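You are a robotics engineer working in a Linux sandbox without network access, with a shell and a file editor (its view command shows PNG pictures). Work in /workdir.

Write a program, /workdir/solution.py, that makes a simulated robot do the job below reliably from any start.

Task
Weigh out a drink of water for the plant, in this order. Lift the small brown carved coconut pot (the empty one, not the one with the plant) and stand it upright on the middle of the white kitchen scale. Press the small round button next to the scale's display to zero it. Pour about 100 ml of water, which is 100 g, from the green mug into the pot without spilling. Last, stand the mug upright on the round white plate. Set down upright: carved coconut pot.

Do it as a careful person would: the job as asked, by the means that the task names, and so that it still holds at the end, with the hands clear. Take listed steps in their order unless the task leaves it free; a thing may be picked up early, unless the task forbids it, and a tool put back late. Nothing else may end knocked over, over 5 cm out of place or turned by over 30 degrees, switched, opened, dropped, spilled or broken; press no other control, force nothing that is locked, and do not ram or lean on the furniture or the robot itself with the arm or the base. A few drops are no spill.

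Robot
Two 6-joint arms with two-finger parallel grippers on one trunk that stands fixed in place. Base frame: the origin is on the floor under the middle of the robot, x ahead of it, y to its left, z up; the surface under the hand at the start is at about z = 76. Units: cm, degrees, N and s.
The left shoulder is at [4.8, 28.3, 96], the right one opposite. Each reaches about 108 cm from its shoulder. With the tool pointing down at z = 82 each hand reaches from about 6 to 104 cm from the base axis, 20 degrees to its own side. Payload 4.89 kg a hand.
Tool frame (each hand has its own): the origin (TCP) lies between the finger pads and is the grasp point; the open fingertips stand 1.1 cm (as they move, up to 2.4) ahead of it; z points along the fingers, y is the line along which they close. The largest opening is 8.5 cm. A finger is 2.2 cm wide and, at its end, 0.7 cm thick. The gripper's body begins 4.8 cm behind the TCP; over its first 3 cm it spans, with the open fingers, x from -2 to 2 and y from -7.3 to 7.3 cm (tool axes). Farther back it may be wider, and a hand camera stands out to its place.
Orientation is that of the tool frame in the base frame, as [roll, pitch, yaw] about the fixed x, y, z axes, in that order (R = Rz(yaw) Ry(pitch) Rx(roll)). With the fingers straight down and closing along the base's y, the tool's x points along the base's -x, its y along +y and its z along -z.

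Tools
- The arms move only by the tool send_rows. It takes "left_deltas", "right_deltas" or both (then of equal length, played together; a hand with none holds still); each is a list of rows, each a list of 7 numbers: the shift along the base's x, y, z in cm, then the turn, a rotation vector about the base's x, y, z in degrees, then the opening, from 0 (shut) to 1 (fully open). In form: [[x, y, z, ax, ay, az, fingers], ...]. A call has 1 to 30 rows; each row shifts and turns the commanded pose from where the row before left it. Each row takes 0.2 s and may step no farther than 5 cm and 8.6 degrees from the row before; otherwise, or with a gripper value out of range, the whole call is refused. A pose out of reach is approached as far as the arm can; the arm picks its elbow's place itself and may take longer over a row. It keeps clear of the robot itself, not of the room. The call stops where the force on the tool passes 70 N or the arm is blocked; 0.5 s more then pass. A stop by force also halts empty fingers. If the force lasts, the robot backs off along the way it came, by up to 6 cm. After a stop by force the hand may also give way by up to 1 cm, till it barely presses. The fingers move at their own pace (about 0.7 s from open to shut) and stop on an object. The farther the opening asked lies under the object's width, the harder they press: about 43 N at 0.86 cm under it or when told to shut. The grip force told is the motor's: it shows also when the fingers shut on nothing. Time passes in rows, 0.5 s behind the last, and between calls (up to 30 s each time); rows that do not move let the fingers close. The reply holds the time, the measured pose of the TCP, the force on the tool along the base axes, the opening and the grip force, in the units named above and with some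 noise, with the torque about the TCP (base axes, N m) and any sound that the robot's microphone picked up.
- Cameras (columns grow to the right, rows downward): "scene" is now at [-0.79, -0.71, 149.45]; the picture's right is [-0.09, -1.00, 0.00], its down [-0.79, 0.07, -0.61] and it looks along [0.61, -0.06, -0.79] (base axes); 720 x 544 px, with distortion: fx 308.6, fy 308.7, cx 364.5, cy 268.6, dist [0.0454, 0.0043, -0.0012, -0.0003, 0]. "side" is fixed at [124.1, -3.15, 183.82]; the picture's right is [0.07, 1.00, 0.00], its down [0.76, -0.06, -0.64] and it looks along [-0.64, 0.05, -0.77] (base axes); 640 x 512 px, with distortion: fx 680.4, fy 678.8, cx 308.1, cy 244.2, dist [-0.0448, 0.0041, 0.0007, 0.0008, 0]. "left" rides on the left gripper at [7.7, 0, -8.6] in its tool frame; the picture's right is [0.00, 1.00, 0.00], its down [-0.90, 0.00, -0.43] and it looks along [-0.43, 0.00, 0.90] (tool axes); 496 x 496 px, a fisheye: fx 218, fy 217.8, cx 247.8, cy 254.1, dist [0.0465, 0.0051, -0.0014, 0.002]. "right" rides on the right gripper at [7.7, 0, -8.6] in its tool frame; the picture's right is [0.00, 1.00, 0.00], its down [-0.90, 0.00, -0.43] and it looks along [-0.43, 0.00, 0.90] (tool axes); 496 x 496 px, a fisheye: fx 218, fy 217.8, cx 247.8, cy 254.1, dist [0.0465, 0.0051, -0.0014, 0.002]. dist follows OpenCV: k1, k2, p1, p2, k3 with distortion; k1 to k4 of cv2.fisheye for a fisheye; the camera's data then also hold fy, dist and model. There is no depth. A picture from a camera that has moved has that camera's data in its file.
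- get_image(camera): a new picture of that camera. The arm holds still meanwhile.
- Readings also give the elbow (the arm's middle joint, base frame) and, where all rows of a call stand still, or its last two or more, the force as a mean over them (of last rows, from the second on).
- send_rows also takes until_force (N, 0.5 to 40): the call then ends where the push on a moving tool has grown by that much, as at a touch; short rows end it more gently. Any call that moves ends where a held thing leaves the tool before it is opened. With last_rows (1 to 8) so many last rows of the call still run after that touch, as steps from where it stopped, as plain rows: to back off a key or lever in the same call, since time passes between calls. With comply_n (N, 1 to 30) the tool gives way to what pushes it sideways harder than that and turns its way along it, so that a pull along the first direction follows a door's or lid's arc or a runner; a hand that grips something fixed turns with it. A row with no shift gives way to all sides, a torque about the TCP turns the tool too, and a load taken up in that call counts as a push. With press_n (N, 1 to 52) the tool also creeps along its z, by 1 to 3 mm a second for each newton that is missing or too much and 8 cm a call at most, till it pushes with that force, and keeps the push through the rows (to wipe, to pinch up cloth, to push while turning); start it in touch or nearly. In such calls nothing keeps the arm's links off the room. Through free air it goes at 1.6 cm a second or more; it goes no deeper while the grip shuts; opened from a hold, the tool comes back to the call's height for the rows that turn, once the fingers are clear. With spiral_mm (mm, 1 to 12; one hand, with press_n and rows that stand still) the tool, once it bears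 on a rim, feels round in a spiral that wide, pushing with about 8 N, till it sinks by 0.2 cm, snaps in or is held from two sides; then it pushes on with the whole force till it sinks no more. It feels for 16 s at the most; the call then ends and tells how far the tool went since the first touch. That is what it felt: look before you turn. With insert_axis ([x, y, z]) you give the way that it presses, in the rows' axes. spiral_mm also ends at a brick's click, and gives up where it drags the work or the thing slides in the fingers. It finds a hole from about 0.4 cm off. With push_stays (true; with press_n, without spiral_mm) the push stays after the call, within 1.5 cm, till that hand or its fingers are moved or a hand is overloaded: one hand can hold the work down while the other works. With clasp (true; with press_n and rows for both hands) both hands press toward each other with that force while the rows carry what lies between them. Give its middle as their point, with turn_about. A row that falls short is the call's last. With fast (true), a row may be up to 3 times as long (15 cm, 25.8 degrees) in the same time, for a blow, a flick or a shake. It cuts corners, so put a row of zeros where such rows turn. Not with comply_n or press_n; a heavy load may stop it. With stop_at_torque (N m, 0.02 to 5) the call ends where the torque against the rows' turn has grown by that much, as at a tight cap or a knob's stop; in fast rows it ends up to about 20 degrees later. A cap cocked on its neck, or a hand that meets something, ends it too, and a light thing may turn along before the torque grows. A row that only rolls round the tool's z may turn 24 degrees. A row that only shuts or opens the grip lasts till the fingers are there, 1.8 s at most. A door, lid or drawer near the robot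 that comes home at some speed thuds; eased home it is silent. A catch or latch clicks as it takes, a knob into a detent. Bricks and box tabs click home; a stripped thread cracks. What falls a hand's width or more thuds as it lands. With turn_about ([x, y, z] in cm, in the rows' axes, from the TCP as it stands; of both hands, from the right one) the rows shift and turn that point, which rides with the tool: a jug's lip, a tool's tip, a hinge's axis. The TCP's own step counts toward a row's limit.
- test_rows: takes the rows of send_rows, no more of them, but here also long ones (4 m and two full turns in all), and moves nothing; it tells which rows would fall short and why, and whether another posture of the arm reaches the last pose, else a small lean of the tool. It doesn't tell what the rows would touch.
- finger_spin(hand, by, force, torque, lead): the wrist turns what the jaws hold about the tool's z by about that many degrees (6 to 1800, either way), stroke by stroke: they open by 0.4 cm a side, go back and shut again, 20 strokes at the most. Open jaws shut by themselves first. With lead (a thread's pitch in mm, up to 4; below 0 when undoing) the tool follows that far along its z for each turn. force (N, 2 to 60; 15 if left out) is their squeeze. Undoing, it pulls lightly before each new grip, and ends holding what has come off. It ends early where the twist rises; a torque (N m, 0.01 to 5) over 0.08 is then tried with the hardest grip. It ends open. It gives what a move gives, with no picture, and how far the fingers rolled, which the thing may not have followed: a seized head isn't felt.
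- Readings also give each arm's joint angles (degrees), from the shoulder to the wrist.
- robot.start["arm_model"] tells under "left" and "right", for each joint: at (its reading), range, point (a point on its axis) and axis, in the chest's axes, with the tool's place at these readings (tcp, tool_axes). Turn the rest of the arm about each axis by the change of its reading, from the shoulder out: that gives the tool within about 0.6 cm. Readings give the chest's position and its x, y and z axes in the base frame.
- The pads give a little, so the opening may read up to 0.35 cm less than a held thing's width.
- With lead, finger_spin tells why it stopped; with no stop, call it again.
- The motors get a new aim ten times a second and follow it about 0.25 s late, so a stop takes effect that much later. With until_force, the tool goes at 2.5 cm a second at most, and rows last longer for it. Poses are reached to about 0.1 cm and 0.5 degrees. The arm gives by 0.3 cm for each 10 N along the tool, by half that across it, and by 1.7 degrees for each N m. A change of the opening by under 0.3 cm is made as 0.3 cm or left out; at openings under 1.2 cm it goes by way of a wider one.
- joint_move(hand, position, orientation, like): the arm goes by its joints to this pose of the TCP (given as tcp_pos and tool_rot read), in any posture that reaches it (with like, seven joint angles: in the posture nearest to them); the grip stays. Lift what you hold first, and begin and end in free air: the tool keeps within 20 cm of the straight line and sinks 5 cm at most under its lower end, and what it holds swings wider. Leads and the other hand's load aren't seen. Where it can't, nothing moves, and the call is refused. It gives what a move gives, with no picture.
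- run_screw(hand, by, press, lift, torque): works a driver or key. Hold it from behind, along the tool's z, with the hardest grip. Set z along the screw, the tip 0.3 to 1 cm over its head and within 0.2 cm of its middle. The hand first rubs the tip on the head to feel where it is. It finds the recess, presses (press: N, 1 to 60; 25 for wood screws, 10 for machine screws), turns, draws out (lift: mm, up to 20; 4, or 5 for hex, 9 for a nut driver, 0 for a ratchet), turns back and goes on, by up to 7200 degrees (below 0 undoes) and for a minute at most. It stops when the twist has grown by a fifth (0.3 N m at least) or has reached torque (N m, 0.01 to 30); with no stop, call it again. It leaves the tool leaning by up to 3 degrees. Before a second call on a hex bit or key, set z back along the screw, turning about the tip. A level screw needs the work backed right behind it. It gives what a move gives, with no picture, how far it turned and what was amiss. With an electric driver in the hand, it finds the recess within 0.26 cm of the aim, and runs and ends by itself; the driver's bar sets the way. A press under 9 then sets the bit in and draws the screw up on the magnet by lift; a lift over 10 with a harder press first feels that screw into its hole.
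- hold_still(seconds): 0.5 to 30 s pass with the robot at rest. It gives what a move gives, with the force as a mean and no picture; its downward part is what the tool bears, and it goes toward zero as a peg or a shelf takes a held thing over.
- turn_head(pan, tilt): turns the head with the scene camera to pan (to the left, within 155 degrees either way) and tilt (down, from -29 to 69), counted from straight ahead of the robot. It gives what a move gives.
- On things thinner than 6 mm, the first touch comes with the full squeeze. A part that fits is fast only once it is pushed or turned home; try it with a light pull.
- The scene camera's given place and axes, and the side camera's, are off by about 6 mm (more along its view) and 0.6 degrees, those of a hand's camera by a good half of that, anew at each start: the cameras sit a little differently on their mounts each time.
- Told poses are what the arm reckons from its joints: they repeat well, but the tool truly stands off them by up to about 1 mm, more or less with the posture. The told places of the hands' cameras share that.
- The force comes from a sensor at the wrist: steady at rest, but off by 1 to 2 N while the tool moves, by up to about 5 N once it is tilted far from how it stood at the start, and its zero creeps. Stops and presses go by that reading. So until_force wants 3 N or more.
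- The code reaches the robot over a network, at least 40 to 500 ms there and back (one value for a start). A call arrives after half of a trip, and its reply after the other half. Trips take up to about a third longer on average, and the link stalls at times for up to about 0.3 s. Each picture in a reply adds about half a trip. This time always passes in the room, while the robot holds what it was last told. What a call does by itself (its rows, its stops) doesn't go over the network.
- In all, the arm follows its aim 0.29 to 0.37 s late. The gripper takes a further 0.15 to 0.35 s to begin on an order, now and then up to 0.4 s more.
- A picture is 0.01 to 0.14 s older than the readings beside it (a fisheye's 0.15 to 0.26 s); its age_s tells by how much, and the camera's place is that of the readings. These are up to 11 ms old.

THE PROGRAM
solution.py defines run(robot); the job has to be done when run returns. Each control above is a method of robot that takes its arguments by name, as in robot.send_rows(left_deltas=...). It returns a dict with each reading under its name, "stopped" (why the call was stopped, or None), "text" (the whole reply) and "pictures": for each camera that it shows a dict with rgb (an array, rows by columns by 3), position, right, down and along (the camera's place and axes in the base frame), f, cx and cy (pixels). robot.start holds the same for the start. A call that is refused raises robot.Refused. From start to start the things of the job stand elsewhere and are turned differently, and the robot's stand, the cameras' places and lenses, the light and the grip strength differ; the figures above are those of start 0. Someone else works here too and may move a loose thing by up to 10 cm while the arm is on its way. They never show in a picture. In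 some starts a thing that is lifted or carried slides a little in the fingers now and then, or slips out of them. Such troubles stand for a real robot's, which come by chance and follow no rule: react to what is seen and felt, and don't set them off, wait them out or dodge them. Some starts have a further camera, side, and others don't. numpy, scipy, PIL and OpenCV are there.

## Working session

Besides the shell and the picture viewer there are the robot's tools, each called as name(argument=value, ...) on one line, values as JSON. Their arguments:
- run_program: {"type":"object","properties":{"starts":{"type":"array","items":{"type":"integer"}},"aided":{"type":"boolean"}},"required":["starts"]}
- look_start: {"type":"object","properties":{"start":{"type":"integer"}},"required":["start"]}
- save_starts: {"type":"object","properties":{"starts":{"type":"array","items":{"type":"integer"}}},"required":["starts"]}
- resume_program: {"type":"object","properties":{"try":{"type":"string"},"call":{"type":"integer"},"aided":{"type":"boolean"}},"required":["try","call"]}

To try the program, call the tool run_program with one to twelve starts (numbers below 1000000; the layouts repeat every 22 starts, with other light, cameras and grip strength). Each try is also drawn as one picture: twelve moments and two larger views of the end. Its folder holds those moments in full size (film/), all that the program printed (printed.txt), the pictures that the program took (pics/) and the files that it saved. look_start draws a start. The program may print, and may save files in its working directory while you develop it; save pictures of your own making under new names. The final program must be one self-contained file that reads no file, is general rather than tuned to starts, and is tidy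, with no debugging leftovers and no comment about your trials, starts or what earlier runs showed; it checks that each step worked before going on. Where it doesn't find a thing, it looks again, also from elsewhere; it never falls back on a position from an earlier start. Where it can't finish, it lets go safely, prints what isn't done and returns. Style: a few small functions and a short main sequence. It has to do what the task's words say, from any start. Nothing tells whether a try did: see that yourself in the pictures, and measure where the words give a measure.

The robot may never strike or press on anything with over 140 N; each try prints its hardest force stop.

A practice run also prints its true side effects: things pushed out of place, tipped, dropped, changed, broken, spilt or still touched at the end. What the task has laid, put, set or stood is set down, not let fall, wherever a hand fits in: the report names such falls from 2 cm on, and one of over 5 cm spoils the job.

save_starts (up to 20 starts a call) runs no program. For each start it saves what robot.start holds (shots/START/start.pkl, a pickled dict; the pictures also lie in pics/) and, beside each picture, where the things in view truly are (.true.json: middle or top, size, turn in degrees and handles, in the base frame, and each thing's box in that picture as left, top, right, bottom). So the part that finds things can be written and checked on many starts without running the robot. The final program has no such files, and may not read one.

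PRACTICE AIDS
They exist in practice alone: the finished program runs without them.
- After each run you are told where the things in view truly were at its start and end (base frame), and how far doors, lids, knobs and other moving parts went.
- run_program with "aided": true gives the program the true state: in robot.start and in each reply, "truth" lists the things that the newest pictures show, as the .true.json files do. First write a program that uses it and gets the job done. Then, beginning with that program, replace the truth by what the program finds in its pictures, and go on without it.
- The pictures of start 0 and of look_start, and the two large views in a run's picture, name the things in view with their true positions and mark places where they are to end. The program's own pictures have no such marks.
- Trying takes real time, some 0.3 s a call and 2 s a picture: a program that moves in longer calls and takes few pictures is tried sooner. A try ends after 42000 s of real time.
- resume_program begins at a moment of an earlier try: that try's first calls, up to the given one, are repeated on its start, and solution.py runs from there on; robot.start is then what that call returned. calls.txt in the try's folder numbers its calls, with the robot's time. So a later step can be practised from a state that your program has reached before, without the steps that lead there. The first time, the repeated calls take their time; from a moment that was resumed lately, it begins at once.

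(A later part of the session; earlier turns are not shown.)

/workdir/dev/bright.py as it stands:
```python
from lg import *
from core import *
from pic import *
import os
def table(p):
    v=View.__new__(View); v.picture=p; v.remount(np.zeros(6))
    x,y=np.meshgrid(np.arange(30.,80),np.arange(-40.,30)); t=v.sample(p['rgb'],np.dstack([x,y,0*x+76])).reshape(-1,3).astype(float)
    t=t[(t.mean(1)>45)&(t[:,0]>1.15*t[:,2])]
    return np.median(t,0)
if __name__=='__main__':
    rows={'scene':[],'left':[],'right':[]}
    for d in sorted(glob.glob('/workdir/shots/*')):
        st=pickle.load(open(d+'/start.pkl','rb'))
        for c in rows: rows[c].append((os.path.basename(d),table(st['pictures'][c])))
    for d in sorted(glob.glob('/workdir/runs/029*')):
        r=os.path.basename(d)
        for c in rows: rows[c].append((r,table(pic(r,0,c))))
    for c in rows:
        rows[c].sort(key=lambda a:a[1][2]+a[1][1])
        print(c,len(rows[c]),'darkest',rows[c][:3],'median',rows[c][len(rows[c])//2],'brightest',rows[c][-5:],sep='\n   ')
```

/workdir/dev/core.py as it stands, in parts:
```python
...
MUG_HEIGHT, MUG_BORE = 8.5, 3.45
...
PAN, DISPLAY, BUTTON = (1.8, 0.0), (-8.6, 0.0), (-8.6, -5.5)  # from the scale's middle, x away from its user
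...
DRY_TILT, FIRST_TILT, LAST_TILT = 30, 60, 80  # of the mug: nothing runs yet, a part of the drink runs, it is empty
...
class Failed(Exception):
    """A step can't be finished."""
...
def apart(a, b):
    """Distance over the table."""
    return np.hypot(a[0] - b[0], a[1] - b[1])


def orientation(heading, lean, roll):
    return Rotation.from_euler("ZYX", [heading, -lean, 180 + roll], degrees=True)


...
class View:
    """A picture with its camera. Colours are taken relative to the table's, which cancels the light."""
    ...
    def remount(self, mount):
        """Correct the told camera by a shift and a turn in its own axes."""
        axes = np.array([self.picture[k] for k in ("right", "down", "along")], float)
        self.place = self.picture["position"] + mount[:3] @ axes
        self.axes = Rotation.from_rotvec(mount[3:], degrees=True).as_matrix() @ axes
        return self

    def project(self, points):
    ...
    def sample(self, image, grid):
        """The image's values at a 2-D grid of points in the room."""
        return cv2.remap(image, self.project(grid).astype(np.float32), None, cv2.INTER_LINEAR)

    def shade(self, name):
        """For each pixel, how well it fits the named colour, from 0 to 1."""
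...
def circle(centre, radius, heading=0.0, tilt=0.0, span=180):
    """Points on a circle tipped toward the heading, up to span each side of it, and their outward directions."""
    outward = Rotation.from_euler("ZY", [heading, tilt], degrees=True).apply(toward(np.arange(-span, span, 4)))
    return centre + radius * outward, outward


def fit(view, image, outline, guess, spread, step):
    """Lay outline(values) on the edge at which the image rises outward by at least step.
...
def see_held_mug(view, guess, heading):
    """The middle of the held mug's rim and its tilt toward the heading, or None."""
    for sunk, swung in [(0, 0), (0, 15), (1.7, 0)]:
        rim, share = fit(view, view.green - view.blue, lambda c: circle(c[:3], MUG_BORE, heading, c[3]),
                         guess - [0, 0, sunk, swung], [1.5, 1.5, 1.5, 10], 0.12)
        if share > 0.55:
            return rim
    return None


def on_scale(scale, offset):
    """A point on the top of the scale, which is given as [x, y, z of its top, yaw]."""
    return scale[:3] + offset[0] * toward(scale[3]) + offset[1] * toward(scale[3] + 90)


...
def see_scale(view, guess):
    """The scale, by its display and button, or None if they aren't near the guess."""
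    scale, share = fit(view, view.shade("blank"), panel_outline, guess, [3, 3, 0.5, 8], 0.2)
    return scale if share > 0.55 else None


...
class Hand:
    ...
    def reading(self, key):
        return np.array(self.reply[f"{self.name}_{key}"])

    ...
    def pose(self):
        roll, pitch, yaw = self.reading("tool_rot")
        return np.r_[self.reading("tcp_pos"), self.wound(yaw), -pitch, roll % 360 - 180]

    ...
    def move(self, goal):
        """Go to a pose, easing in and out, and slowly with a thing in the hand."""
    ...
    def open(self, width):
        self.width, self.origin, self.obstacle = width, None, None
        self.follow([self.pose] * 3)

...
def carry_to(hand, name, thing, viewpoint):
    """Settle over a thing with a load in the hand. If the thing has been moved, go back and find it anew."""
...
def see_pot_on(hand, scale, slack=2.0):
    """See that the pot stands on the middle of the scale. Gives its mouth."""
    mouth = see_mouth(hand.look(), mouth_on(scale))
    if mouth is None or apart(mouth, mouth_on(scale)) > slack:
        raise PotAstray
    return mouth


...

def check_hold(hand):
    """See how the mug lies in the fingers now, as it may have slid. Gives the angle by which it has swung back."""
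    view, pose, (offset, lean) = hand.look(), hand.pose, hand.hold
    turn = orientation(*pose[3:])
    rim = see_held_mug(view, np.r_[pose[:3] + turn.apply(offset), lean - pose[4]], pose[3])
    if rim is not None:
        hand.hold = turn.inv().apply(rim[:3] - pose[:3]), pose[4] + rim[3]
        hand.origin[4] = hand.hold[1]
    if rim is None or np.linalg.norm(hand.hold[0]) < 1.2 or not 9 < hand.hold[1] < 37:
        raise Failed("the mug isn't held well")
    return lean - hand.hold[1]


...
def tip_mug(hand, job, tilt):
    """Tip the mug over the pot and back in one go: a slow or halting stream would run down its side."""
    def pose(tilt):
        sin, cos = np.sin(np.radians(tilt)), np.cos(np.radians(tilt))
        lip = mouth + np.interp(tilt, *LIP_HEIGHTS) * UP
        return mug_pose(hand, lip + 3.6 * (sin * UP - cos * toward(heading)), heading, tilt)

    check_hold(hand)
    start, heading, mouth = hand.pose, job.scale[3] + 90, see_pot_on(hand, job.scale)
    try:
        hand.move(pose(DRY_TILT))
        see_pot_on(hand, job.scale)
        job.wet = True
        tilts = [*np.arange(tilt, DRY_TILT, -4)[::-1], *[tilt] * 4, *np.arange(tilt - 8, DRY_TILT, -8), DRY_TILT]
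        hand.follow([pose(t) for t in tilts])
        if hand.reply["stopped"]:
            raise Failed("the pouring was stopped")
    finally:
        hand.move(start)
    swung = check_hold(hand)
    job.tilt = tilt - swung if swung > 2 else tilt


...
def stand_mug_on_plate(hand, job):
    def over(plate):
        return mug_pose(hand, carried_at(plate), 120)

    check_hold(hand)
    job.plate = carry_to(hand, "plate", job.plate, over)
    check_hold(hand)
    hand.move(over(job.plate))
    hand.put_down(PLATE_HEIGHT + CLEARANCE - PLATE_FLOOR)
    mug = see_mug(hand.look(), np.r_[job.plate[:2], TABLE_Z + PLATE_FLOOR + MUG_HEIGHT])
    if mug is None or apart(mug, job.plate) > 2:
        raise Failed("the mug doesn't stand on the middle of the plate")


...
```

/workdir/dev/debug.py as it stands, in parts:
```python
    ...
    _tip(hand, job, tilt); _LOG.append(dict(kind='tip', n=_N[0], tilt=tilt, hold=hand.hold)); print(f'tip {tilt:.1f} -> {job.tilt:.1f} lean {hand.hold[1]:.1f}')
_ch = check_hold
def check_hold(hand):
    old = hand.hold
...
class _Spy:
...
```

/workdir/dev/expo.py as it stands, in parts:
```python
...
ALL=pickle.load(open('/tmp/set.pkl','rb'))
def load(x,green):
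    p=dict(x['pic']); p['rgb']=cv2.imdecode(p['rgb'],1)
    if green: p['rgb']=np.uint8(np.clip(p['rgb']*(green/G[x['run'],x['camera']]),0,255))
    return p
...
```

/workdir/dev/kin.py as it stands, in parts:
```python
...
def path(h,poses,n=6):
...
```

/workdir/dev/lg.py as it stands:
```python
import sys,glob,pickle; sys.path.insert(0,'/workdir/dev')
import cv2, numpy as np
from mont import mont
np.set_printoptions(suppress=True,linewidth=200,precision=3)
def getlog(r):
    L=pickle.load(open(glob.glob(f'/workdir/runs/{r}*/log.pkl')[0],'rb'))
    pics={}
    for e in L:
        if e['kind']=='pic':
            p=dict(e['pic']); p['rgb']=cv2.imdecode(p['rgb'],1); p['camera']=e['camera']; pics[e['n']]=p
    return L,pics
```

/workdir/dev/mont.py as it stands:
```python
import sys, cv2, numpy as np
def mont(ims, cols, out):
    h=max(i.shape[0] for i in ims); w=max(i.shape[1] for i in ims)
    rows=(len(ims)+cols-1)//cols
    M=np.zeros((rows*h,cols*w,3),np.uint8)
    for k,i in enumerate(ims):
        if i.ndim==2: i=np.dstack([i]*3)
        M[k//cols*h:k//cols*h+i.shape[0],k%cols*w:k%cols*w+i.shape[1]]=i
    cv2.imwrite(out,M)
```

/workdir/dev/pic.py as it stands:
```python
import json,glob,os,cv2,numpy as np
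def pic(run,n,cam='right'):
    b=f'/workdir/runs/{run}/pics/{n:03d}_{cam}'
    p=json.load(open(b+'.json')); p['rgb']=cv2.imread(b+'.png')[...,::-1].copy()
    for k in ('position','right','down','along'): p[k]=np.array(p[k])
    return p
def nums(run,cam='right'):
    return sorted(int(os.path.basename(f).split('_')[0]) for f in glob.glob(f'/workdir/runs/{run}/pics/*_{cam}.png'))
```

```bash
cd /workdir/dev; cat > expo3.py <<'E'
from expo import *
def images(v):
    d=v.blue-v.green; bl=v.shade('blank')
    return {'old':(bl,0.2),
            'lin':(d+0.2*v.light,0.05),
            'lin.04':(d+0.2*v.light,0.04),
            'sum.1':(d+0.2*v.light+0.1*bl,0.06),
            'sum.3':(d+0.2*v.light+0.3*bl,0.07),
            }
groups=collections.defaultdict(list)
for x in ALL:
    if x['kind']=='see_scale' and x['result'] is not None and 'calibrate' in str(x['caller']) and not x['mount'].any(): groups[x['run'],x['camera']].append(x)
groups={k:v[-5:] for k,v in groups.items() if len(v)>=5}
def marks(scale): return np.array([on_scale(scale, BUTTON), on_scale(scale, (DISPLAY[0], 2))])
def job2(a):
    key,green=a; xs=groups[key]; out=[]
    views=[View(load(x,green)) for x in xs]; ims=[images(v) for v in views]
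    for name in ims[0]:
        sight=[]; shares=[]
        for x,v,im in zip(xs,views,ims):
            v.remount(np.zeros(6))
            r,s=fit(v,im[name][0],panel_outline,x['guess'],[3,3,.5,8],im[name][1]); shares.append(s); sight.append((v,v.project(marks(r))))
        def misses(values):
            return np.r_[np.ravel([v.remount(values[:6]).project(marks(values[6:]))-at for v,at in sight]),0.5*values[:6]]
        b=least_squares(misses,np.r_[np.zeros(6),r]); sc=b.x[6:]
        true=np.r_[np.round(sc[:2]/5)*5,77.8,0]
        out.append([min(shares),abs(b.fun[:-6]).max(),*(sc-true),*b.x[:6]])
    return out
if __name__=='__main__':
    keys=list(groups)[::2]; print(len(keys))
    names=list(images(View(load(groups[keys[0]][0],0))))
    with Pool(2) as p:
        base=None
        for green in map(int,sys.argv[1:]):
            R=np.array(p.map(job2,[(k,green) for k in keys]))
            if base is None: base=R[:,0]
            for k,name in enumerate(names):
                ok=(R[:,k,0]>.55)&(R[:,k,1]<2)
                print(green,name.ljust(7),'ok',ok.sum(),'minshare %.2f'%R[:,k,0].min(),'resid med %.2f max %.2f'%(np.median(R[ok,k,1]),R[ok,k,1].max()),'err mean',R[ok,k,2:6].mean(0).round(2),'sd',R[ok,k,2:6].std(0).round(2),'mount diff rms',np.sqrt(((R[ok,k,6:]-base[ok,6:])**2).mean(0)).round(2),flush=True)
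E
OMP_NUM_THREADS=1 timeout 570 python3 expo3.py 0 230 260
```

```text
38
0 old     ok 38 minshare 0.84 resid med 0.27 max 0.78 err mean [-0.01  0.03  0.05  0.29] sd [0.07 0.05 0.07 0.17] mount diff rms [0. 0. 0. 0. 0. 0.]
0 lin     ok 38 minshare 0.78 resid med 0.35 max 0.64 err mean [-0.    0.05  0.05  0.34] sd [0.07 0.05 0.05 0.17] mount diff rms [0.05 0.04 0.02 0.11 0.11 0.11]
0 lin.04  ok 38 minshare 0.84 resid med 0.35 max 0.62 err mean [-0.    0.05  0.05  0.34] sd [0.07 0.05 0.05 0.17] mount diff rms [0.05 0.04 0.02 0.11 0.11 0.12]
0 sum.1   ok 38 minshare 0.84 resid med 0.32 max 0.70 err mean [-0.    0.04  0.04  0.34] sd [0.07 0.05 0.06 0.16] mount diff rms [0.04 0.03 0.01 0.09 0.09 0.08]
0 sum.3   ok 38 minshare 0.86 resid med 0.30 max 0.75 err mean [-0.01  0.04  0.04  0.34] sd [0.07 0.05 0.06 0.17] mount diff rms [0.03 0.02 0.01 0.05 0.07 0.05]
230 old     ok 21 minshare 0.44 resid med 0.67 max 1.49 err mean [0.01 0.04 0.   0.47] sd [0.08 0.06 0.09 0.26] mount diff rms [0.09 0.22 0.05 0.55 0.24 0.27]
230 lin     ok 38 minshare 0.60 resid med 0.38 max 0.75 err mean [-0.01  0.05  0.01  0.44] sd [0.07 0.05 0.06 0.2 ] mount diff rms [0.05 0.06 0.03 0.15 0.11 0.11]
230 lin.04  ok 38 minshare 0.63 resid med 0.39 max 0.74 err mean [-0.01  0.05  0.01  0.43] sd [0.07 0.05 0.06 0.2 ] mount diff rms [0.05 0.06 0.03 0.16 0.12 0.11]
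230 sum.1   ok 38 minshare 0.58 resid med 0.42 max 0.85 err mean [-0.02  0.05 -0.01  0.46] sd [0.07 0.05 0.07 0.2 ] mount diff rms [0.06 0.05 0.04 0.13 0.14 0.11]
230 sum.3   ok 38 minshare 0.58 resid med 0.45 max 0.88 err mean [-0.02  0.05 -0.03  0.5 ] sd [0.07 0.05 0.07 0.23] mount diff rms [0.07 0.06 0.05 0.18 0.16 0.18]
260 old     ok 2 minshare 0.29 resid med 0.77 max 0.79 err mean [0.06 0.03 0.03 0.52] sd [0.   0.   0.02 0.01] mount diff rms [0.03 0.22 0.1  0.56 0.07 0.42]
260 lin     ok 35 minshare 0.50 resid med 0.46 max 0.87 err mean [-0.02  0.06 -0.02  0.51] sd [0.08 0.05 0.07 0.22] mount diff rms [0.05 0.08 0.04 0.21 0.12 0.15]
260 lin.04  ok 35 minshare 0.51 resid med 0.49 max 0.88 err mean [-0.02  0.06 -0.02  0.5 ] sd [0.08 0.05 0.07 0.23] mount diff rms [0.05 0.08 0.04 0.21 0.12 0.15]
260 sum.1   ok 35 minshare 0.49 resid med 0.45 max 0.89 err mean [-0.03  0.06 -0.04  0.54] sd [0.08 0.05 0.07 0.23] mount diff rms [0.06 0.07 0.04 0.2  0.14 0.17]
260 sum.3   ok 35 minshare 0.48 resid med 0.56 max 0.95 err mean [-0.03  0.07 -0.05  0.6 ] sd [0.08 0.05 0.08 0.26] mount diff rms [0.07 0.08 0.04 0.22 0.17 0.23]
```

```bash
cd /workdir/dev; python3 - <<'E'
s=open('core.py').read()
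old='''    scale, share = fit(view, view.shade("blank"), panel_outline, guess, [3, 3, 0.5, 8], 0.2)
'''
new='''    scale, share = fit(view, view.blue - view.green + 0.2 * view.light, panel_outline, guess, [3, 3, 0.5, 8], 0.045)
'''
assert s.count(old)==1
open('core.py','w').write(s.replace(old,new))
E
cat > sc_all.py <<'E'
from expo import *
def j(i):
    x=ALL[i]; v=View(load(x,0),x['mount']); r,s=fit(v,v.blue-v.green+0.2*v.light,panel_outline,x['guess'],[3,3,.5,8],0.045)
    return s,x['share'],(apart(on_scale(r,PAN),on_scale(x['result'],PAN)) if x['result'] is not None else -1)
if __name__=='__main__':
    idx=[i for i,x in enumerate(ALL) if x['kind']=='see_scale']
    with Pool(2) as p: R=np.array(p.map(j,idx))
    by=collections.defaultdict(list)
    for i,r in zip(idx,R): by[tuple(ALL[i]['caller'])].append(r)
    for k,v in by.items():
        v=np.array(v); ok=v[:,2]>=0
        print(k,len(v),'new share',np.sort(v[ok,0])[:4].round(2),'old',np.sort(v[ok,1])[:4].round(2),'pan diff',np.percentile(v[ok,2],[50,95,100]).round(2),'old none',v[~ok,:2].round(2).tolist())
E
OMP_NUM_THREADS=1 timeout 500 python3 sc_all.py
```

```text
('persist', 'g', 'calibrate') 380 new share [0.7  0.74 0.81 0.83] old [0.63 0.82 0.84 0.86] pan diff [0.04 0.1  0.2 ] old none []
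('stand_pot_on_scale', 'carry_to', 'settle_over') 46 new share [0.64 0.68 0.7  0.72] old [0.71 0.75 0.76 0.78] pan diff [0.09 0.16 0.26] old none []
('g', 'zero_scale', 'settle_over') 40 new share [0.76 0.78 0.78 0.79] old [0.82 0.85 0.87 0.87] pan diff [0.07 0.11 0.12] old none [[0.42, 0.01]]
('pour', 'carry_to', 'settle_over') 7 new share [0.92 0.94 0.94 0.95] old [0.89 0.92 0.94 0.95] pan diff [0.14 0.17 0.18] old none []
```

```bash
cd /workdir/dev; cat > dry.py <<'E'
from lg import *
from core import *
import os
for d in sorted(glob.glob('/workdir/runs/020*')+glob.glob('/workdir/runs/028*')):
    L=pickle.load(open(d+'/log.pkl','rb')); P={e['n']:e for e in L if e['kind']=='pic'}
    hold=None; out=[]
    for k,e in enumerate(L):
        if e['kind']=='hold': hold=e['new']
        if e['kind']=='look' and e['hand']=='right' and hold is not None and 'tip_mug' in e['caller'] and 'see_pot_on' in e['caller'] and hold[1]-e['pose'][4]>20:
            p=dict(P[e['n']]['pic']); p['rgb']=cv2.imdecode(p['rgb'],1); v=View(p,e['mount']); pose=e['pose']; turn=orientation(*pose[3:])
            g=np.r_[pose[:3]+turn.apply(hold[0]),hold[1]-pose[4]]
            r=see_held_mug(v,g,pose[3]); s=fit(v,v.green-v.blue,lambda c:circle(c[:3],MUG_BORE,pose[3],c[3]),g,[1.5,1.5,1.5,10],.12)[1]
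            after=next((x['new'] for x in L[k:] if x['kind']=='hold'),None)
            out.append('%.1f|%s|%.1f s%.2f d%s'%(hold[1],'None' if r is None else '%.1f'%(pose[4]+r[3]),after[1],s,None if r is None else (turn.inv().apply(r[:3]-pose[:3])-hold[0]).round(2)))
    print(os.path.basename(d),*out,sep='   ')
E
python3 dry.py
```

```text
020_start110   18.5|18.3|18.8 s1.00 d[ 0.01 -0.02 -0.01]   18.8|18.4|19.0 s0.92 d[-0.   -0.04  0.02]
020_start111   25.1|25.3|25.2 s0.81 d[ 0.03 -0.02  0.01]   25.0|25.4|25.3 s0.82 d[0.03 0.01 0.02]
020_start112   24.1|24.2|24.6 s0.79 d[ 0.   -0.02 -0.07]   24.3|24.1|25.0 s0.79 d[ 0.09 -0.01 -0.04]
020_start113   25.3|25.1|25.6 s0.83 d[-0.02  0.   -0.  ]   25.2|25.2|25.7 s0.84 d[0.01 0.02 0.01]
020_start114   20.5|20.5|21.1 s0.81 d[0.02 0.01 0.01]   20.7|20.6|21.2 s0.82 d[ 0.01 -0.02 -0.04]
020_start115   25.2|25.1|25.1 s0.83 d[ 0.01 -0.01  0.02]   25.0|24.8|25.3 s0.83 d[ 0.03 -0.   -0.03]
020_start116   24.4|24.5|25.4 s0.80 d[-0.    0.01  0.  ]   25.3|25.1|25.9 s0.87 d[0.01 0.04 0.03]
020_start117   24.3|24.0|25.5 s0.76 d[0.   0.   0.03]   24.2|23.7|25.0 s0.77 d[-0.   -0.02  0.02]
020_start118
020_start119   24.4|24.0|25.6 s0.76 d[0.01 0.01 0.03]   24.8|25.1|25.7 s0.84 d[-0.03  0.01  0.02]
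020_start120   25.7|25.6|25.7 s0.80 d[-0.02  0.07  0.03]   25.7|25.7|25.9 s0.79 d[ 0.02  0.02 -0.  ]
020_start121   22.2|1.4|22.2 s0.34 d[-1.3  -0.05  0.17]   18.1|18.6|12.2 s0.76 d[ 0.03 -0.    0.01]   12.1|11.6|12.2 s0.84 d[ 0.02  0.08 -0.01]   12.1|11.6|12.0 s0.89 d[0.05 0.06 0.06]
028_start122   24.8|24.7|24.9 s0.77 d[0.   0.04 0.05]   25.1|25.3|25.1 s0.79 d[0.01 0.   0.02]
028_start123   18.1|18.7|18.9 s0.80 d[ 0.09  0.04 -0.04]   18.4|18.5|18.9 s0.82 d[ 0.02  0.   -0.01]
028_start124   25.3|24.8|25.5 s0.80 d[ 0.01 -0.   -0.05]   25.2|24.7|25.9 s0.80 d[ 0.02  0.02 -0.03]
028_start125   25.5|25.3|25.4 s0.79 d[ 0.01  0.03 -0.03]   25.3|25.4|25.6 s0.80 d[-0.    0.01 -0.04]
028_start126   25.1|25.4|25.5 s0.88 d[0.03 0.03 0.03]   25.3|25.3|25.3 s0.87 d[0.05 0.02 0.  ]
028_start127   24.5|23.7|10.5 s0.78 d[ 0.01 -0.03  0.05]   10.6|10.4|10.7 s0.82 d[ 0.02 -0.06  0.04]   10.4|7.5|4.8 s0.90 d[-0.23  0.02  0.3 ]
028_start128   25.1|25.7|25.4 s0.81 d[0.05 0.01 0.03]   25.0|25.4|25.2 s0.78 d[ 0.02 -0.    0.01]
028_start129   25.0|25.3|25.3 s0.80 d[ 0.02 -0.02  0.01]   25.2|25.0|25.3 s0.80 d[0.01 0.03 0.  ]
028_start130   20.5|21.0|21.8 s0.80 d[0.03 0.01 0.05]   21.2|21.1|21.6 s0.80 d[-0.    0.    0.07]
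028_start131   25.6|26.0|25.7 s0.80 d[0.01 0.01 0.03]   25.6|25.6|25.6 s0.80 d[0.02 0.01 0.04]
028_start132   25.4|25.1|21.7 s0.83 d[ 0.04 -0.03 -0.03]   20.5|20.7|20.8 s0.86 d[ 0.04 -0.01 -0.03]
028_start133   24.7|24.5|25.1 s0.82 d[0.02 0.02 0.  ]   24.7|24.5|24.8 s0.86 d[ 0.05 -0.03 -0.09]
```

```bash
cd /workdir/dev; python3 - <<'E'
s=open('core.py').read()
def rep(old,new):
    global s
    assert s.count(old)==1,old
    s=s.replace(old,new)
rep('''[(0, 0), (0, 15), (1.7, 0)]''','''[(0, 0), (0, 15), (0, -15), (1.7, 0), (1.7, 15), (3, 0)]''')
rep('''def check_hold(hand):
    """See how the mug lies in the fingers now, as it may have slid. Gives the angle by which it has swung back."""
''','''def see_hold(hand):
    """See how the mug lies in the fingers now, as it may have slid. Gives the angle by which it has swung back."""
''')
rep('''    if rim is not None:
        hand.hold = turn.inv().apply(rim[:3] - pose[:3]), pose[4] + rim[3]
        hand.origin[4] = hand.hold[1]
    if rim is None or np.linalg.norm(hand.hold[0]) < 1.2 or not 9 < hand.hold[1] < 37:
        raise Failed("the mug isn't held well")
    return lean - hand.hold[1]
''','''    if rim is None or hand.reading("gripper_width") < 6:
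        raise Failed("the mug isn't seen between the fingers")
    hand.hold = turn.inv().apply(rim[:3] - pose[:3]), pose[4] + rim[3]
    hand.origin[4] = hand.hold[1]
    return lean - hand.hold[1]


def check_hold(hand):
    """Like see_hold, but the mug must also lie well enough to be carried on and tipped."""
    swung = see_hold(hand)
    if np.linalg.norm(hand.hold[0]) < 1.2 or not 9 < hand.hold[1] < 37:
        raise Failed("the mug isn't held well")
    return swung
''')
rep('''        hand.move(pose(DRY_TILT))
        see_pot_on(hand, job.scale)
''','''        hand.move(pose(DRY_TILT))
        if abs(see_hold(hand)) > 3:  # the stream would miss its aim
            return
        see_pot_on(hand, job.scale)
''')
rep('''    job.plate = carry_to(hand, "plate", job.plate, over)
    check_hold(hand)
''','''    job.plate = carry_to(hand, "plate", job.plate, over)
    see_hold(hand)
''')
open('core.py','w').write(s)
s=open('debug.py').read()
rep('''_ch = check_hold
def check_hold(hand):''','''_ch = see_hold
def see_hold(hand):''')
open('debug.py','w').write(s)
E
cat > held2.py <<'E'
from lg import *
from core import *
from pic import *
L,P=getlog('028_start127')
for e in L:
    if e['kind']=='hold' and e['n'] in (33,41,49):
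        pose,(o,l)=e['pose'],e['old']; t=orientation(*pose[3:]); r=see_held_mug(View(P[e['n']],e['mount']),np.r_[pose[:3]+t.apply(o),l-pose[4]],pose[3])
        print(e['n'],None if r is None else (t.inv().apply(r[:3]-pose[:3]),pose[4]+r[3]))
def posefrom(p):
    M=np.array([[0,1,0],[-0.9,0,-0.43],[-0.43,0,0.9]]); M/=np.linalg.norm(M,axis=1)[:,None]
    R=Rotation.from_matrix(np.array([p['right'],p['down'],p['along']]).T@M)
    roll,pitch,yaw=R.as_euler('xyz',degrees=True)
    return np.r_[p['position']-R.apply([7.7,0,-8.6]),yaw,-pitch,roll%360-180]
for run,ns in [('029_start145',[151,154,160,167,172,177,185,191,195,205,209,212,253,256,262,269,307,310,315,323,326,329,367,370,382,388]),('029_start140',[152,155,169,174,179,220,224,237,242,247,255,260,265,274,278,283,325,328]),('029_start136',[155,158,165,172,177,182])]:
    o,l=np.array([1.15,0,-2.4]),25
    for n in ns:
        p=pic(run,n); pose=posefrom(p); t=orientation(*pose[3:])
        if pose[2]<83: o,l=np.array([1.15,0,-2.4]),25
        r=see_held_mug(View(p),np.r_[pose[:3]+t.apply(o),l-pose[4]],pose[3])
        if r is not None: o,l=t.inv().apply(r[:3]-pose[:3]),pose[4]+r[3]
        print(run[-3:],n,pose.round(1),None if r is None else (o.round(2),round(l,1),'rim z',r[2].round(1)))
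E
python3 held2.py
```

```text
33 (array([ 0.208, -0.034,  0.968]), np.float64(23.817242632458036))
41 (array([0.196, 0.05 , 0.621]), np.float64(20.49760944051879))
49 (array([0.662, 0.009, 1.249]), np.float64(24.421381545223557))
145 151 [  43.8   -0.9   81.9 -173.4   24.9    0.2] (array([ 1.46,  0.07, -2.66]), np.float64(24.6), 'rim z', np.float64(84.9))
145 154 [  43.9   -1.    85.2 -173.4   24.9    0.3] (array([ 1.46,  0.06, -2.66]), np.float64(24.7), 'rim z', np.float64(88.3))
145 160 [ 66.7 -20.9  96.3  90.3  24.9   0.3] (array([ 0.75,  0.05, -2.41]), np.float64(14.7), 'rim z', np.float64(98.8))
145 167 [ 66.7 -20.9  96.5  90.3  24.9   0.3] (array([ 0.75,  0.05, -2.41]), np.float64(14.5), 'rim z', np.float64(99.0))
145 172 [ 66.8 -13.8  97.9  90.4 -15.4  -0.1] (array([ 0.76,  0.06, -2.39]), np.float64(14.9), 'rim z', np.float64(100.0))
145 177 [ 66.7 -21.   96.4  90.6  24.7   0. ] (array([ 0.76,  0.06, -2.39]), np.float64(15.3), 'rim z', np.float64(98.9))
145 185 [ 66.7 -21.   96.5  90.7  24.7   0. ] (array([ 0.75,  0.06, -2.39]), np.float64(14.9), 'rim z', np.float64(99.0))
145 191 [ 66.8 -13.9  97.9  90.5 -15.1  -0. ] (array([ 0.56,  0.05, -2.24]), np.float64(12.5), 'rim z', np.float64(99.9))
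145 195 [ 66.7 -21.   96.5  90.4  24.7   0. ] (array([ 0.57,  0.06, -2.23]), np.float64(13.2), 'rim z', np.float64(98.8))
145 205 [ 66.9 -28.6  97.   90.5  13.1   0.2] (array([ 0.56,  0.05, -2.23]), np.float64(13.4), 'rim z', np.float64(99.3))
145 209 [ 38.9 -21.2  86.  120.3  13.1  -0.3] (array([ 0.16,  0.06, -1.76]), np.float64(7.5), 'rim z', np.float64(87.7))
145 212 [ 38.8 -20.9  86.  120.1  13.4   0.1] (array([ 0.15,  0.05, -1.75]), np.float64(7.5), 'rim z', np.float64(87.7))
145 253 [  44.1   -0.9   81.6 -175.    25.3   -0.1] (array([ 1.47,  0.08, -2.99]), np.float64(25.4), 'rim z', np.float64(84.9))
145 256 [  44.1   -0.9   85.1 -175.    25.3   -0.1] (array([ 0.92,  0.06, -1.52]), np.float64(24.3), 'rim z', np.float64(86.8))
145 262 [ 66.7 -21.   97.5  90.1  24.    0.2] (array([ 0.42,  0.05, -1.16]), np.float64(17.2), 'rim z', np.float64(98.8))
145 269 [ 66.8 -29.   97.6  90.8  24.   -0.3] (array([ 0.42,  0.06, -1.17]), np.float64(16.8), 'rim z', np.float64(98.8))
145 307 [  44.2   -0.9   81.6 -175.8   25.1    0.1] (array([ 1.45,  0.06, -2.94]), np.float64(25.2), 'rim z', np.float64(84.9))
145 310 [  44.2   -0.9   85.  -175.8   25.2    0.1] (array([ 1.45,  0.07, -2.95]), np.float64(25.0), 'rim z', np.float64(88.3))
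145 315 [ 66.7 -20.8  96.   90.5  25.   -0.2] (array([ 0.46,  0.07, -1.54]), np.float64(12.5), 'rim z', np.float64(97.6))
145 323 [ 66.7 -28.9  96.   90.5  25.   -0.3] (array([ 0.44,  0.07, -1.53]), np.float64(12.5), 'rim z', np.float64(97.6))
145 326 [ 38.8 -21.   86.6 119.8  12.3   0.1] (array([ 0.1 ,  0.04, -0.8 ]), np.float64(9.0), 'rim z', np.float64(87.4))
145 329 [ 39.1 -20.5  86.6 120.3  12.3   0.1] (array([ 0.11,  0.04, -0.8 ]), np.float64(9.0), 'rim z', np.float64(87.5))
145 367 [  44.6   -0.9   81.6 -177.2   25.     0.3] (array([ 1.49,  0.05, -2.93]), np.float64(25.5), 'rim z', np.float64(84.9))
145 370 [  44.5   -1.    85.1 -177.    25.5   -0.2] (array([ 1.49,  0.07, -2.93]), np.float64(25.6), 'rim z', np.float64(88.3))
145 382 [ 66.7 -28.8  96.   90.5  25.3   0.2] (array([ 1.48,  0.05, -2.93]), np.float64(25.2), 'rim z', np.float64(99.3))
145 388 [ 39.  -20.5  85.  120.   25.2  -0. ] (array([ 0.71,  0.06, -2.61]), np.float64(16.4), 'rim z', np.float64(87.7))
140 152 [ 45.5   2.2  81.7 -46.5  25.1   0. ] (array([ 1.24,  0.04, -2.1 ]), np.float64(25.2), 'rim z', np.float64(84.1))
140 155 [ 45.6   2.3  85.2 -46.4  25.1  -0. ] (array([ 1.24,  0.04, -2.1 ]), np.float64(25.1), 'rim z', np.float64(87.6))
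140 169 [ 66.5 -21.   96.1  89.8  25.1  -0.4] (array([ 1.23,  0.03, -2.09]), np.float64(25.2), 'rim z', np.float64(98.5))
140 174 [ 67.  -14.4  97.6  89.8  -4.8   0.3] (array([-0.21,  0.02, -1.95]), np.float64(2.0), 'rim z', np.float64(99.6))
140 179 [ 66.5 -21.   96.   89.8  25.2  -0.6] (array([-0.21,  0.03, -1.95]), np.float64(2.1), 'rim z', np.float64(97.7))
140 220 [ 45.3   2.2  81.6 -47.8  24.9   0.1] (array([ 1.18,  0.03, -2.21]), np.float64(24.5), 'rim z', np.float64(84.1))
140 224 [ 45.3   2.2  85.1 -47.7  24.6  -0.2] (array([ 1.18,  0.04, -2.21]), np.float64(24.4), 'rim z', np.float64(87.6))
140 237 [ 66.6 -20.9  96.1  89.7  24.6  -0.7] (array([ 0.36,  0.04, -2.18]), np.float64(13.4), 'rim z', np.float64(98.2))
140 242 [ 67.1 -13.6  97.7  90.  -17.    0.2] (array([ 0.36,  0.02, -2.19]), np.float64(13.3), 'rim z', np.float64(99.7))
140 247 [ 66.5 -20.9  96.2  89.9  24.4  -0.6] (array([ 0.37,  0.04, -2.18]), np.float64(13.7), 'rim z', np.float64(98.3))
140 255 [ 66.6 -20.9  96.1  89.9  24.4  -0.6] (array([ 0.36,  0.04, -2.18]), np.float64(13.6), 'rim z', np.float64(98.3))
140 260 [ 67.1 -13.6  97.7  89.9 -16.2  -0.1] (array([ 0.35,  0.03, -2.19]), np.float64(13.2), 'rim z', np.float64(99.7))
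140 265 [ 66.6 -20.9  96.2  90.   24.2  -0.9] (array([ 0.13,  0.05, -2.04]), np.float64(9.8), 'rim z', np.float64(98.2))
140 274 [ 66.6 -28.8  96.6  90.    9.9   0.3] (array([ 0.12,  0.03, -2.04]), np.float64(9.8), 'rim z', np.float64(98.6))
140 278 [ 51.3 -38.7  85.5 119.8   9.5  -0.3] (array([ 0.12,  0.04, -2.06]), np.float64(9.2), 'rim z', np.float64(87.5))
140 283 [ 50.2 -38.5  85.6 120.3   9.8   0.1] (array([ 0.12,  0.03, -2.05]), np.float64(9.1), 'rim z', np.float64(87.6))
140 325 [ 45.3   2.3  81.6 -50.1  25.   -0.3] (array([ 1.35,  0.05, -2.22]), np.float64(24.1), 'rim z', np.float64(84.1))
140 328 [ 45.3   2.5  85.  -50.1  24.2  -0.2] (array([ 0.69,  0.02, -0.33]), np.float64(23.9), 'rim z', np.float64(85.6))
136 155 [ 29.2  10.   81.6 171.9  24.8   0.1] (array([ 1.4 , -0.39, -2.97]), np.float64(24.7), 'rim z', np.float64(84.9))
136 158 [ 29.1  10.   85.  171.9  24.8   0.1] (array([ 1.4 , -0.39, -2.96]), np.float64(24.9), 'rim z', np.float64(88.3))
136 165 [ 61.7 -16.   96.   89.8  25.2  -0.1] (array([ 0.49, -0.38, -2.85]), np.float64(10.9), 'rim z', np.float64(98.8))
136 172 [ 61.7 -16.   96.   89.9  25.2  -0.1] (array([ 0.48, -0.38, -2.85]), np.float64(10.7), 'rim z', np.float64(98.8))
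136 177 [ 62.   -9.3  97.8  90.  -18.9   0.3] (array([ 0.03, -0.39, -2.67]), np.float64(4.1), 'rim z', np.float64(100.3))
136 182 [ 61.7 -16.   96.   89.8  25.2   0.1] (array([ 0.02, -0.38, -2.64]), np.float64(4.7), 'rim z', np.float64(98.4))
```

```bash
cd /workdir/dev; python3 - <<'E'
s=open('core.py').read()
def rep(old,new):
    global s
    assert s.count(old)==1,old
    s=s.replace(old,new)
rep('''    """Like see_hold, but the mug must also lie well enough to be carried on and tipped."""
    swung = see_hold(hand)
''','''    """See that the mug lies well enough in the fingers to pour from it."""
    see_hold(hand)
''')
rep('''        raise Failed("the mug isn't held well")
    return swung
''','''        raise Failed("the mug isn't held well")
''')
rep('''    swung = check_hold(hand)
''','''    swung = see_hold(hand)
''')
rep('''    check_hold(hand)
    job.plate = carry_to''','''    see_hold(hand)
    job.plate = carry_to''')
open('core.py','w').write(s)
E
diff core_v3.py core.py; awk 'length>120' core.py
cat > overexp.py <<'E'


# ======================= practice only: overexpose one camera
_GAINS = {0: "scene", 1: "left", 2: "right"}
_getattr = _Spy.__getattr__
def _ga(s, k):
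    g = _getattr(s, k)
    if k != "get_image": return g
    def h(camera):
        r = g(camera=camera)
        if not hasattr(_Spy, "_cam"):
            _Spy._cam = _GAINS[int(abs(s.start["left_tcp_pos"][0]) * 100) % 2 * 0 + _PICK]
            p = s.start["pictures"][_Spy._cam]; v = View(p)
            x, y = np.meshgrid(np.arange(30., 80), np.arange(-40., 30))
            t = v.sample(p["rgb"], np.dstack([x, y, 0 * x + 76])).reshape(-1, 3).astype(float)
            _Spy._gain = 258 / np.median(t[(t.mean(1) > 45) & (t[:, 0] > 1.15 * t[:, 2]), 1]); print("overexposed", _Spy._cam, round(_Spy._gain, 2))
        if camera == _Spy._cam:
            p = r["pictures"][camera]; p["rgb"] = np.uint8(np.clip(p["rgb"] * _Spy._gain, 0, 255))
        return r
    return h
_Spy.__getattr__ = _ga
E
(cat core.py debug.py overexp.py; echo "_PICK = 0") > ../solution.py
```

```text
125d124
<                 "wood": ramp(g + b, 0.3, 0.1),
222,223c221,222
<     rim, share = fit(view, view.shade("wood"), lambda c: circle(c, PLATE_RADIUS, ahead, span=84),
<                      guess[:3], [3, 3, 0.03], 0.3)
---
>     rim, share = fit(view, -view.green - view.blue, lambda c: circle(c, PLATE_RADIUS, ahead, span=84),
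>                      guess[:3], [3, 3, 0.03], 0.15)
238c237
<     for sunk, swung in [(0, 0), (0, 15), (1.7, 0)]:
---
>     for sunk, swung in [(0, 0), (0, 15), (0, -15), (1.7, 0), (1.7, 15), (3, 0)]:
263c262
<     scale, share = fit(view, view.shade("blank"), panel_outline, guess, [3, 3, 0.5, 8], 0.2)
---
>     scale, share = fit(view, view.blue - view.green + 0.2 * view.light, panel_outline, guess, [3, 3, 0.5, 8], 0.045)
602c601
< def check_hold(hand):
---
> def see_hold(hand):
607,611c606,609
<     if rim is not None:
<         hand.hold = turn.inv().apply(rim[:3] - pose[:3]), pose[4] + rim[3]
<         hand.origin[4] = hand.hold[1]
<     if rim is None or np.linalg.norm(hand.hold[0]) < 1.2 or not 9 < hand.hold[1] < 37:
<         raise Failed("the mug isn't held well")
---
>     if rim is None or hand.reading("gripper_width") < 6:
>         raise Failed("the mug isn't seen between the fingers")
>     hand.hold = turn.inv().apply(rim[:3] - pose[:3]), pose[4] + rim[3]
>     hand.origin[4] = hand.hold[1]
614a613,619
> def check_hold(hand):
>     """See that the mug lies well enough in the fingers to pour from it."""
>     see_hold(hand)
>     if np.linalg.norm(hand.hold[0]) < 1.2 or not 9 < hand.hold[1] < 37:
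>         raise Failed("the mug isn't held well")
> 
> 
645a651,652
>         if abs(see_hold(hand)) > 3:  # the stream would miss its aim
>             return
654c661
<     swung = check_hold(hand)
---
>     swung = see_hold(hand)
681c688
<     check_hold(hand)
---
>     see_hold(hand)
683c690
<     check_hold(hand)
---
>     see_hold(hand)
```

run_program(starts=[136,140,145,138])

```text
start 136: the program ran to its end; ended at 375 s after 265 calls; force stops 0; side effects: none; picture: runs/030_start136/film.png
truly, at the start (base frame, cm): carved coconut bowl middle [58.8, 20.2, 82.3], turned 180.0 degrees; kitchen scale pan top [61.8, -5.0, 77.8], turned -90.0 degrees; kitchen scale tare button middle [51.4, -10.5, 77.9], slid to -0.0 (shut 0.0, open 0.2); mug middle [30.0, 8.8, 80.3], turned -46.0 degrees; dessert plate middle [35.4, -34.0, 77.0], turned -88.0 degrees; jade plant middle [56.0, 32.5, 85.4], turned 180.0 degrees; lighter middle [68.6, 28.5, 76.9], turned -138.0 degrees; glass table mat middle [65.0, 27.3, 76.2], turned 180.0 degrees
truly, at the end (base frame, cm): carved coconut bowl middle [62.2, -5.2, 83.7], turned -168.0 degrees; kitchen scale pan top [61.8, -5.0, 77.8], turned -90.0 degrees; kitchen scale tare button middle [51.4, -10.5, 77.9], slid to -0.0 (shut 0.0, open 0.2); mug middle [35.3, -35.4, 81.1], turned -96.0 degrees; dessert plate middle [35.4, -34.0, 77.0], turned -88.0 degrees; jade plant middle [56.0, 32.5, 85.4], turned 180.0 degrees
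truly, parts that move: kitchen scale tare button slides from 0 (shut) to 2 (open) mm: -0 at the start, -0 to 1.2 on the way, -0 at the end
overexposed scene 1.43
[1] spot scale NONE
[2] spot scale NONE
[3] spot scale NONE
[10] spot scale NONE
[11] spot scale NONE
[12] spot scale NONE
[19] spot plate NONE
[20] spot plate NONE
[21] spot plate NONE
[22] spot plate NONE
[26] spot mug NONE
[27] spot mug NONE
[28] spot mug NONE
weigh [0, 0]
[40] spot mug NONE
[41] spot mug NONE
[42] spot mug NONE
weigh [0, 0]
[53] hold [ 1.07 -0.   -2.4 ] 24.7 -> [ 0.89 -0.02 -2.43] 21.6 share 0.76
tip 60.0 -> 0.0 lean 21.6
weigh [0, 0]
tip 60.0 -> 60.0 lean 22.9
weigh [62, 62]
[67] hold [ 0.88 -0.02 -2.38] 22.6 -> [ 0.72  0.01 -2.35] 20.2 share 0.77
tip 67.8 -> 65.4 lean 20.2
weigh [89, 89]
tip 67.7 -> 67.7 lean 20.5
weigh [105, 105]
Done: the pot holds 105 g of water.
real 926 robot 375.0

start 140: the program ran to its end; ended at 445 s after 303 calls; force stops 0; side effects: none; picture: runs/030_start140/film.png
truly, at the start (base frame, cm): carved coconut bowl middle [63.8, 15.2, 82.3], turned 180.0 degrees; kitchen scale pan top [66.8, -10.0, 77.8], turned -90.0 degrees; kitchen scale tare button middle [56.4, -15.5, 77.9], slid to -0.0 (shut 0.0, open 0.2); mug middle [44.3, 2.5, 80.3], turned 172.0 degrees; dessert plate middle [50.4, -38.8, 77.0], turned 14.0 degrees; jade plant middle [61.0, 27.5, 85.4], turned 180.0 degrees
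truly, at the end (base frame, cm): carved coconut bowl middle [67.2, -9.9, 83.7], turned -167.0 degrees; kitchen scale pan top [66.8, -10.0, 77.8], turned -90.0 degrees; kitchen scale tare button middle [56.4, -15.5, 77.9], slid to -0.0 (shut 0.0, open 0.2); mug middle [50.3, -40.3, 81.1], turned -96.0 degrees; dessert plate middle [50.4, -38.8, 77.0], turned 14.0 degrees; jade plant middle [61.0, 27.5, 85.4], turned 180.0 degrees
truly, parts that move: kitchen scale tare button slides from 0 (shut) to 2 (open) mm: -0 at the start, -0 to 1.3 on the way, -0 at the end
overexposed scene 1.53
[1] spot scale NONE
[2] spot scale NONE
[3] spot scale NONE
[10] spot scale NONE
[11] spot scale NONE
[12] spot scale NONE
[19] spot plate NONE
[20] spot plate NONE
[21] spot plate NONE
weigh [0, 0]
! send_rows 226.1 stopped in row 5 (right hand): the held thing left the tool; the commanded pose is now the measured one []
FAIL [41] t=226.1 pour_and_stand_mug_on_plate: Failed('the right hand was stopped on its way') ['pour', 'move']
[49] hold [ 1.02  0.03 -2.39] 25.2 -> [0.01 0.04 0.52] 24.2 share 0.97
FAIL [49] t=293.2 pour_and_stand_mug_on_plate: Failed("the mug isn't held well") ['pick_mug', 'check_hold']
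weigh [0, 0]
[60] hold [ 1.11  0.03 -2.24] 25.5 -> [ 0.93 -0.07 -2.15] 23.4 share 0.79
tip 60.0 -> 60.0 lean 23.5
weigh [66, 66]
tip 67.0 -> 67.0 lean 23.8
weigh [96, 96]
Done: the pot holds 96 g of water.
real 1012 robot 444.4

start 145: the program ran to its end; ended at 366 s after 227 calls; force stops 0; side effects: none; picture: runs/030_start145/film.png
truly, at the start (base frame, cm): carved coconut bowl middle [63.8, 15.2, 82.3], turned 180.0 degrees; kitchen scale pan top [66.8, -10.0, 77.8], turned -90.0 degrees; kitchen scale tare button middle [56.4, -15.5, 77.9], slid to -0.0 (shut 0.0, open 0.2); mug middle [44.9, 0.0, 80.3], turned 44.0 degrees; dessert plate middle [39.0, -21.2, 77.0], turned -178.0 degrees; jade plant middle [61.0, 27.5, 85.4], turned 180.0 degrees
truly, at the end (base frame, cm): carved coconut bowl middle [67.0, -10.0, 83.7], turned -173.0 degrees; kitchen scale pan top [66.8, -10.0, 77.8], turned -90.0 degrees; kitchen scale tare button middle [56.4, -15.5, 77.9], slid to -0.0 (shut 0.0, open 0.2); mug middle [40.4, -21.8, 81.1], turned -24.0 degrees; dessert plate middle [39.0, -21.2, 77.0], turned -178.0 degrees; jade plant middle [61.0, 27.5, 85.4], turned 180.0 degrees
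truly, parts that move: kitchen scale tare button slides from 0 (shut) to 2 (open) mm: -0 at the start, -0 to 1.1 on the way, -0 at the end
overexposed scene 1.39
[1] spot scale NONE
[2] spot scale NONE
[3] spot scale NONE
[10] spot scale NONE
[11] spot scale NONE
[12] spot scale NONE
[19] spot plate NONE
[20] spot plate NONE
[21] spot plate NONE
[25] spot mug NONE
[26] spot mug NONE
[27] spot mug NONE
weigh [0, 0]
[39] spot mug NONE
[40] spot mug NONE
[41] spot mug NONE
weigh [0, 0]
tip 60.0 -> 60.0 lean 25.8
weigh [61, 61]
tip 68.0 -> 68.0 lean 25.7
weigh [97, 97]
[64] hold [ 1.08 -0.08 -2.34] 25.7 -> [ 0.79 -0.07 -2.34] 21.1 share 0.79
[66] hold [ 0.79 -0.07 -2.34] 21.1 -> [ 0.06 -0.06 -1.8 ] 13.7 share 0.96
Done: the pot holds 97 g of water.
real 834 robot 365.4

start 138: the program ran to its end; ended at 432 s after 229 calls; force stops 0; side effects: none; picture: runs/030_start138/film.png
truly, at the start (base frame, cm): carved coconut bowl middle [63.8, 10.2, 82.3], turned 180.0 degrees; kitchen scale pan top [66.8, -15.0, 77.8], turned -90.0 degrees; kitchen scale tare button middle [56.4, -20.5, 77.9], slid to -0.0 (shut 0.0, open 0.2); mug middle [40.4, -16.9, 80.3], turned 26.0 degrees; dessert plate middle [47.8, -37.6, 77.0], turned -73.0 degrees; jade plant middle [61.0, 22.5, 85.4], turned 180.0 degrees; kitchen scale middle [65.0, -15.0, 76.9], turned -90.0 degrees
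truly, at the end (base frame, cm): carved coconut bowl middle [66.9, -14.7, 83.7], turned -174.0 degrees; kitchen scale pan top [66.8, -15.0, 77.8], turned -90.0 degrees; kitchen scale tare button middle [56.4, -20.5, 77.9], slid to -0.0 (shut 0.0, open 0.2); mug middle [49.0, -38.4, 81.1], turned -35.0 degrees; dessert plate middle [47.8, -37.6, 77.0], turned -73.0 degrees; jade plant middle [61.0, 22.5, 85.4], turned 180.0 degrees
truly, parts that move: kitchen scale tare button slides from 0 (shut) to 2 (open) mm: -0 at the start, -0 to 1.5 on the way, -0 at the end
overexposed scene 1.54
[1] spot scale NONE
[2] spot scale NONE
[3] spot scale NONE
[10] spot scale NONE
[11] spot scale NONE
[12] spot scale NONE
[19] spot plate NONE
[20] spot plate NONE
[21] spot plate NONE
[25] spot mug NONE
[26] spot mug NONE
[27] spot mug NONE
weigh [0, 0]
[39] spot mug NONE
[40] spot mug NONE
[41] spot mug NONE
weigh [0, 0]
tip 60.0 -> 60.0 lean 25.0
weigh [63, 63]
tip 67.6 -> 67.6 lean 25.3
weigh [97, 97]
Done: the pot holds 97 g of water.
real 888 robot 431.4
```

```bash
cd /workdir/dev; cat > /tmp/v140.py <<'E'
import sys; sys.path.insert(0,'/workdir/dev')
from lg import *
L,P=getlog('030_start140')
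ims=[]
for n in (41,42,43,44,45,47,48,49):
    im=cv2.resize(P[n]['rgb'][...,::-1],(480,400),interpolation=cv2.INTER_AREA).copy(); cv2.putText(im,str(n),(10,30),0,1,(0,0,255),2); ims.append(im)
mont(ims,4,'/tmp/m140.png')
for e in L:
    if e['kind']=='call' and e['n']==41:
        t=e['text'].split('\n'); print(e['n'],e['call'],[l for l in t if l.startswith('right_') and ('tcp' in l or 'rot' in l or 'width' in l) or l.startswith('time') or 'stop' in l or 'heard' in l])
E
python3 /tmp/v140.py; (cat core.py debug.py overexp.py; echo "_PICK = 1") > ../solution.py
```

```text
41 send_rows ['time: 220.4', 'right_tcp_pos: [47.78, -20.84, 85.31]', 'right_tool_rot: [-180.0, -24.8, -157.8]', 'right_gripper_width: 7.36']
41 send_rows ['time: 224.5', 'right_tcp_pos: [66.62, -29.13, 85.3]', 'right_tool_rot: [-179.9, -24.4, 90.4]', 'right_gripper_width: 7.36']
41 send_rows ['time: 226.1', 'right_tcp_pos: [66.75, -29.16, 90.17]', 'right_tool_rot: [-179.8, -24.4, 90.2]', 'right_gripper_width: 5.52', 'stopped in row 5 (right hand): the held thing left the tool; the commanded pose is now the measured one']
41 send_rows ['time: 230.2', 'right_tcp_pos: [47.73, -20.9, 88.89]', 'right_tool_rot: [-179.9, -24.4, -157.8]', 'right_gripper_width: 0.0']
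41 send_rows ['time: 234.6', 'right_tcp_pos: [45.51, 2.43, 87.72]', 'right_tool_rot: [179.3, -24.7, -45.6]', 'right_gripper_width: 0.0']
41 send_rows ['time: 241.1', 'right_tcp_pos: [45.5, 2.43, 80.49]', 'right_tool_rot: [179.3, -24.7, -45.7]', 'right_gripper_width: 0.0']
41 send_rows ['time: 243.4', 'right_tcp_pos: [45.5, 2.43, 80.49]', 'right_tool_rot: [179.3, -24.7, -45.7]', 'right_gripper_width: 8.48']
41 send_rows ['time: 245.1', 'right_tcp_pos: [43.85, 4.23, 85.86]', 'right_tool_rot: [179.3, -24.8, -45.7]', 'right_gripper_width: 8.48']
41 send_rows ['time: 246.5', 'right_tcp_pos: [43.85, 4.23, 85.88]', 'right_tool_rot: [179.3, -24.7, -45.7]', 'right_gripper_width: 8.48']
41 send_rows ['time: 248.2', 'right_tcp_pos: [42.44, 5.74, 90.47]', 'right_tool_rot: [179.4, -24.8, -45.7]', 'right_gripper_width: 8.48']
41 send_rows ['time: 249.9', 'right_tcp_pos: [42.43, 5.72, 99.99]', 'right_tool_rot: [179.4, -24.7, -45.7]', 'right_gripper_width: 8.48']
41 send_rows ['time: 255.2', 'right_tcp_pos: [46.0, -46.05, 115.95]', 'right_tool_rot: [-179.9, 0.2, 179.7]', 'right_gripper_width: 8.48']
41 send_rows ['time: 258.6', 'right_tcp_pos: [71.7, -9.95, 100.57]', 'right_tool_rot: [-179.9, -0.2, -179.8]', 'right_gripper_width: 8.48']
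41 hold_still ['time: 259.7', 'right_tcp_pos: [71.69, -9.96, 100.58]', 'right_tool_rot: [-180.0, -0.2, -179.9]', 'right_gripper_width: 8.48']
```

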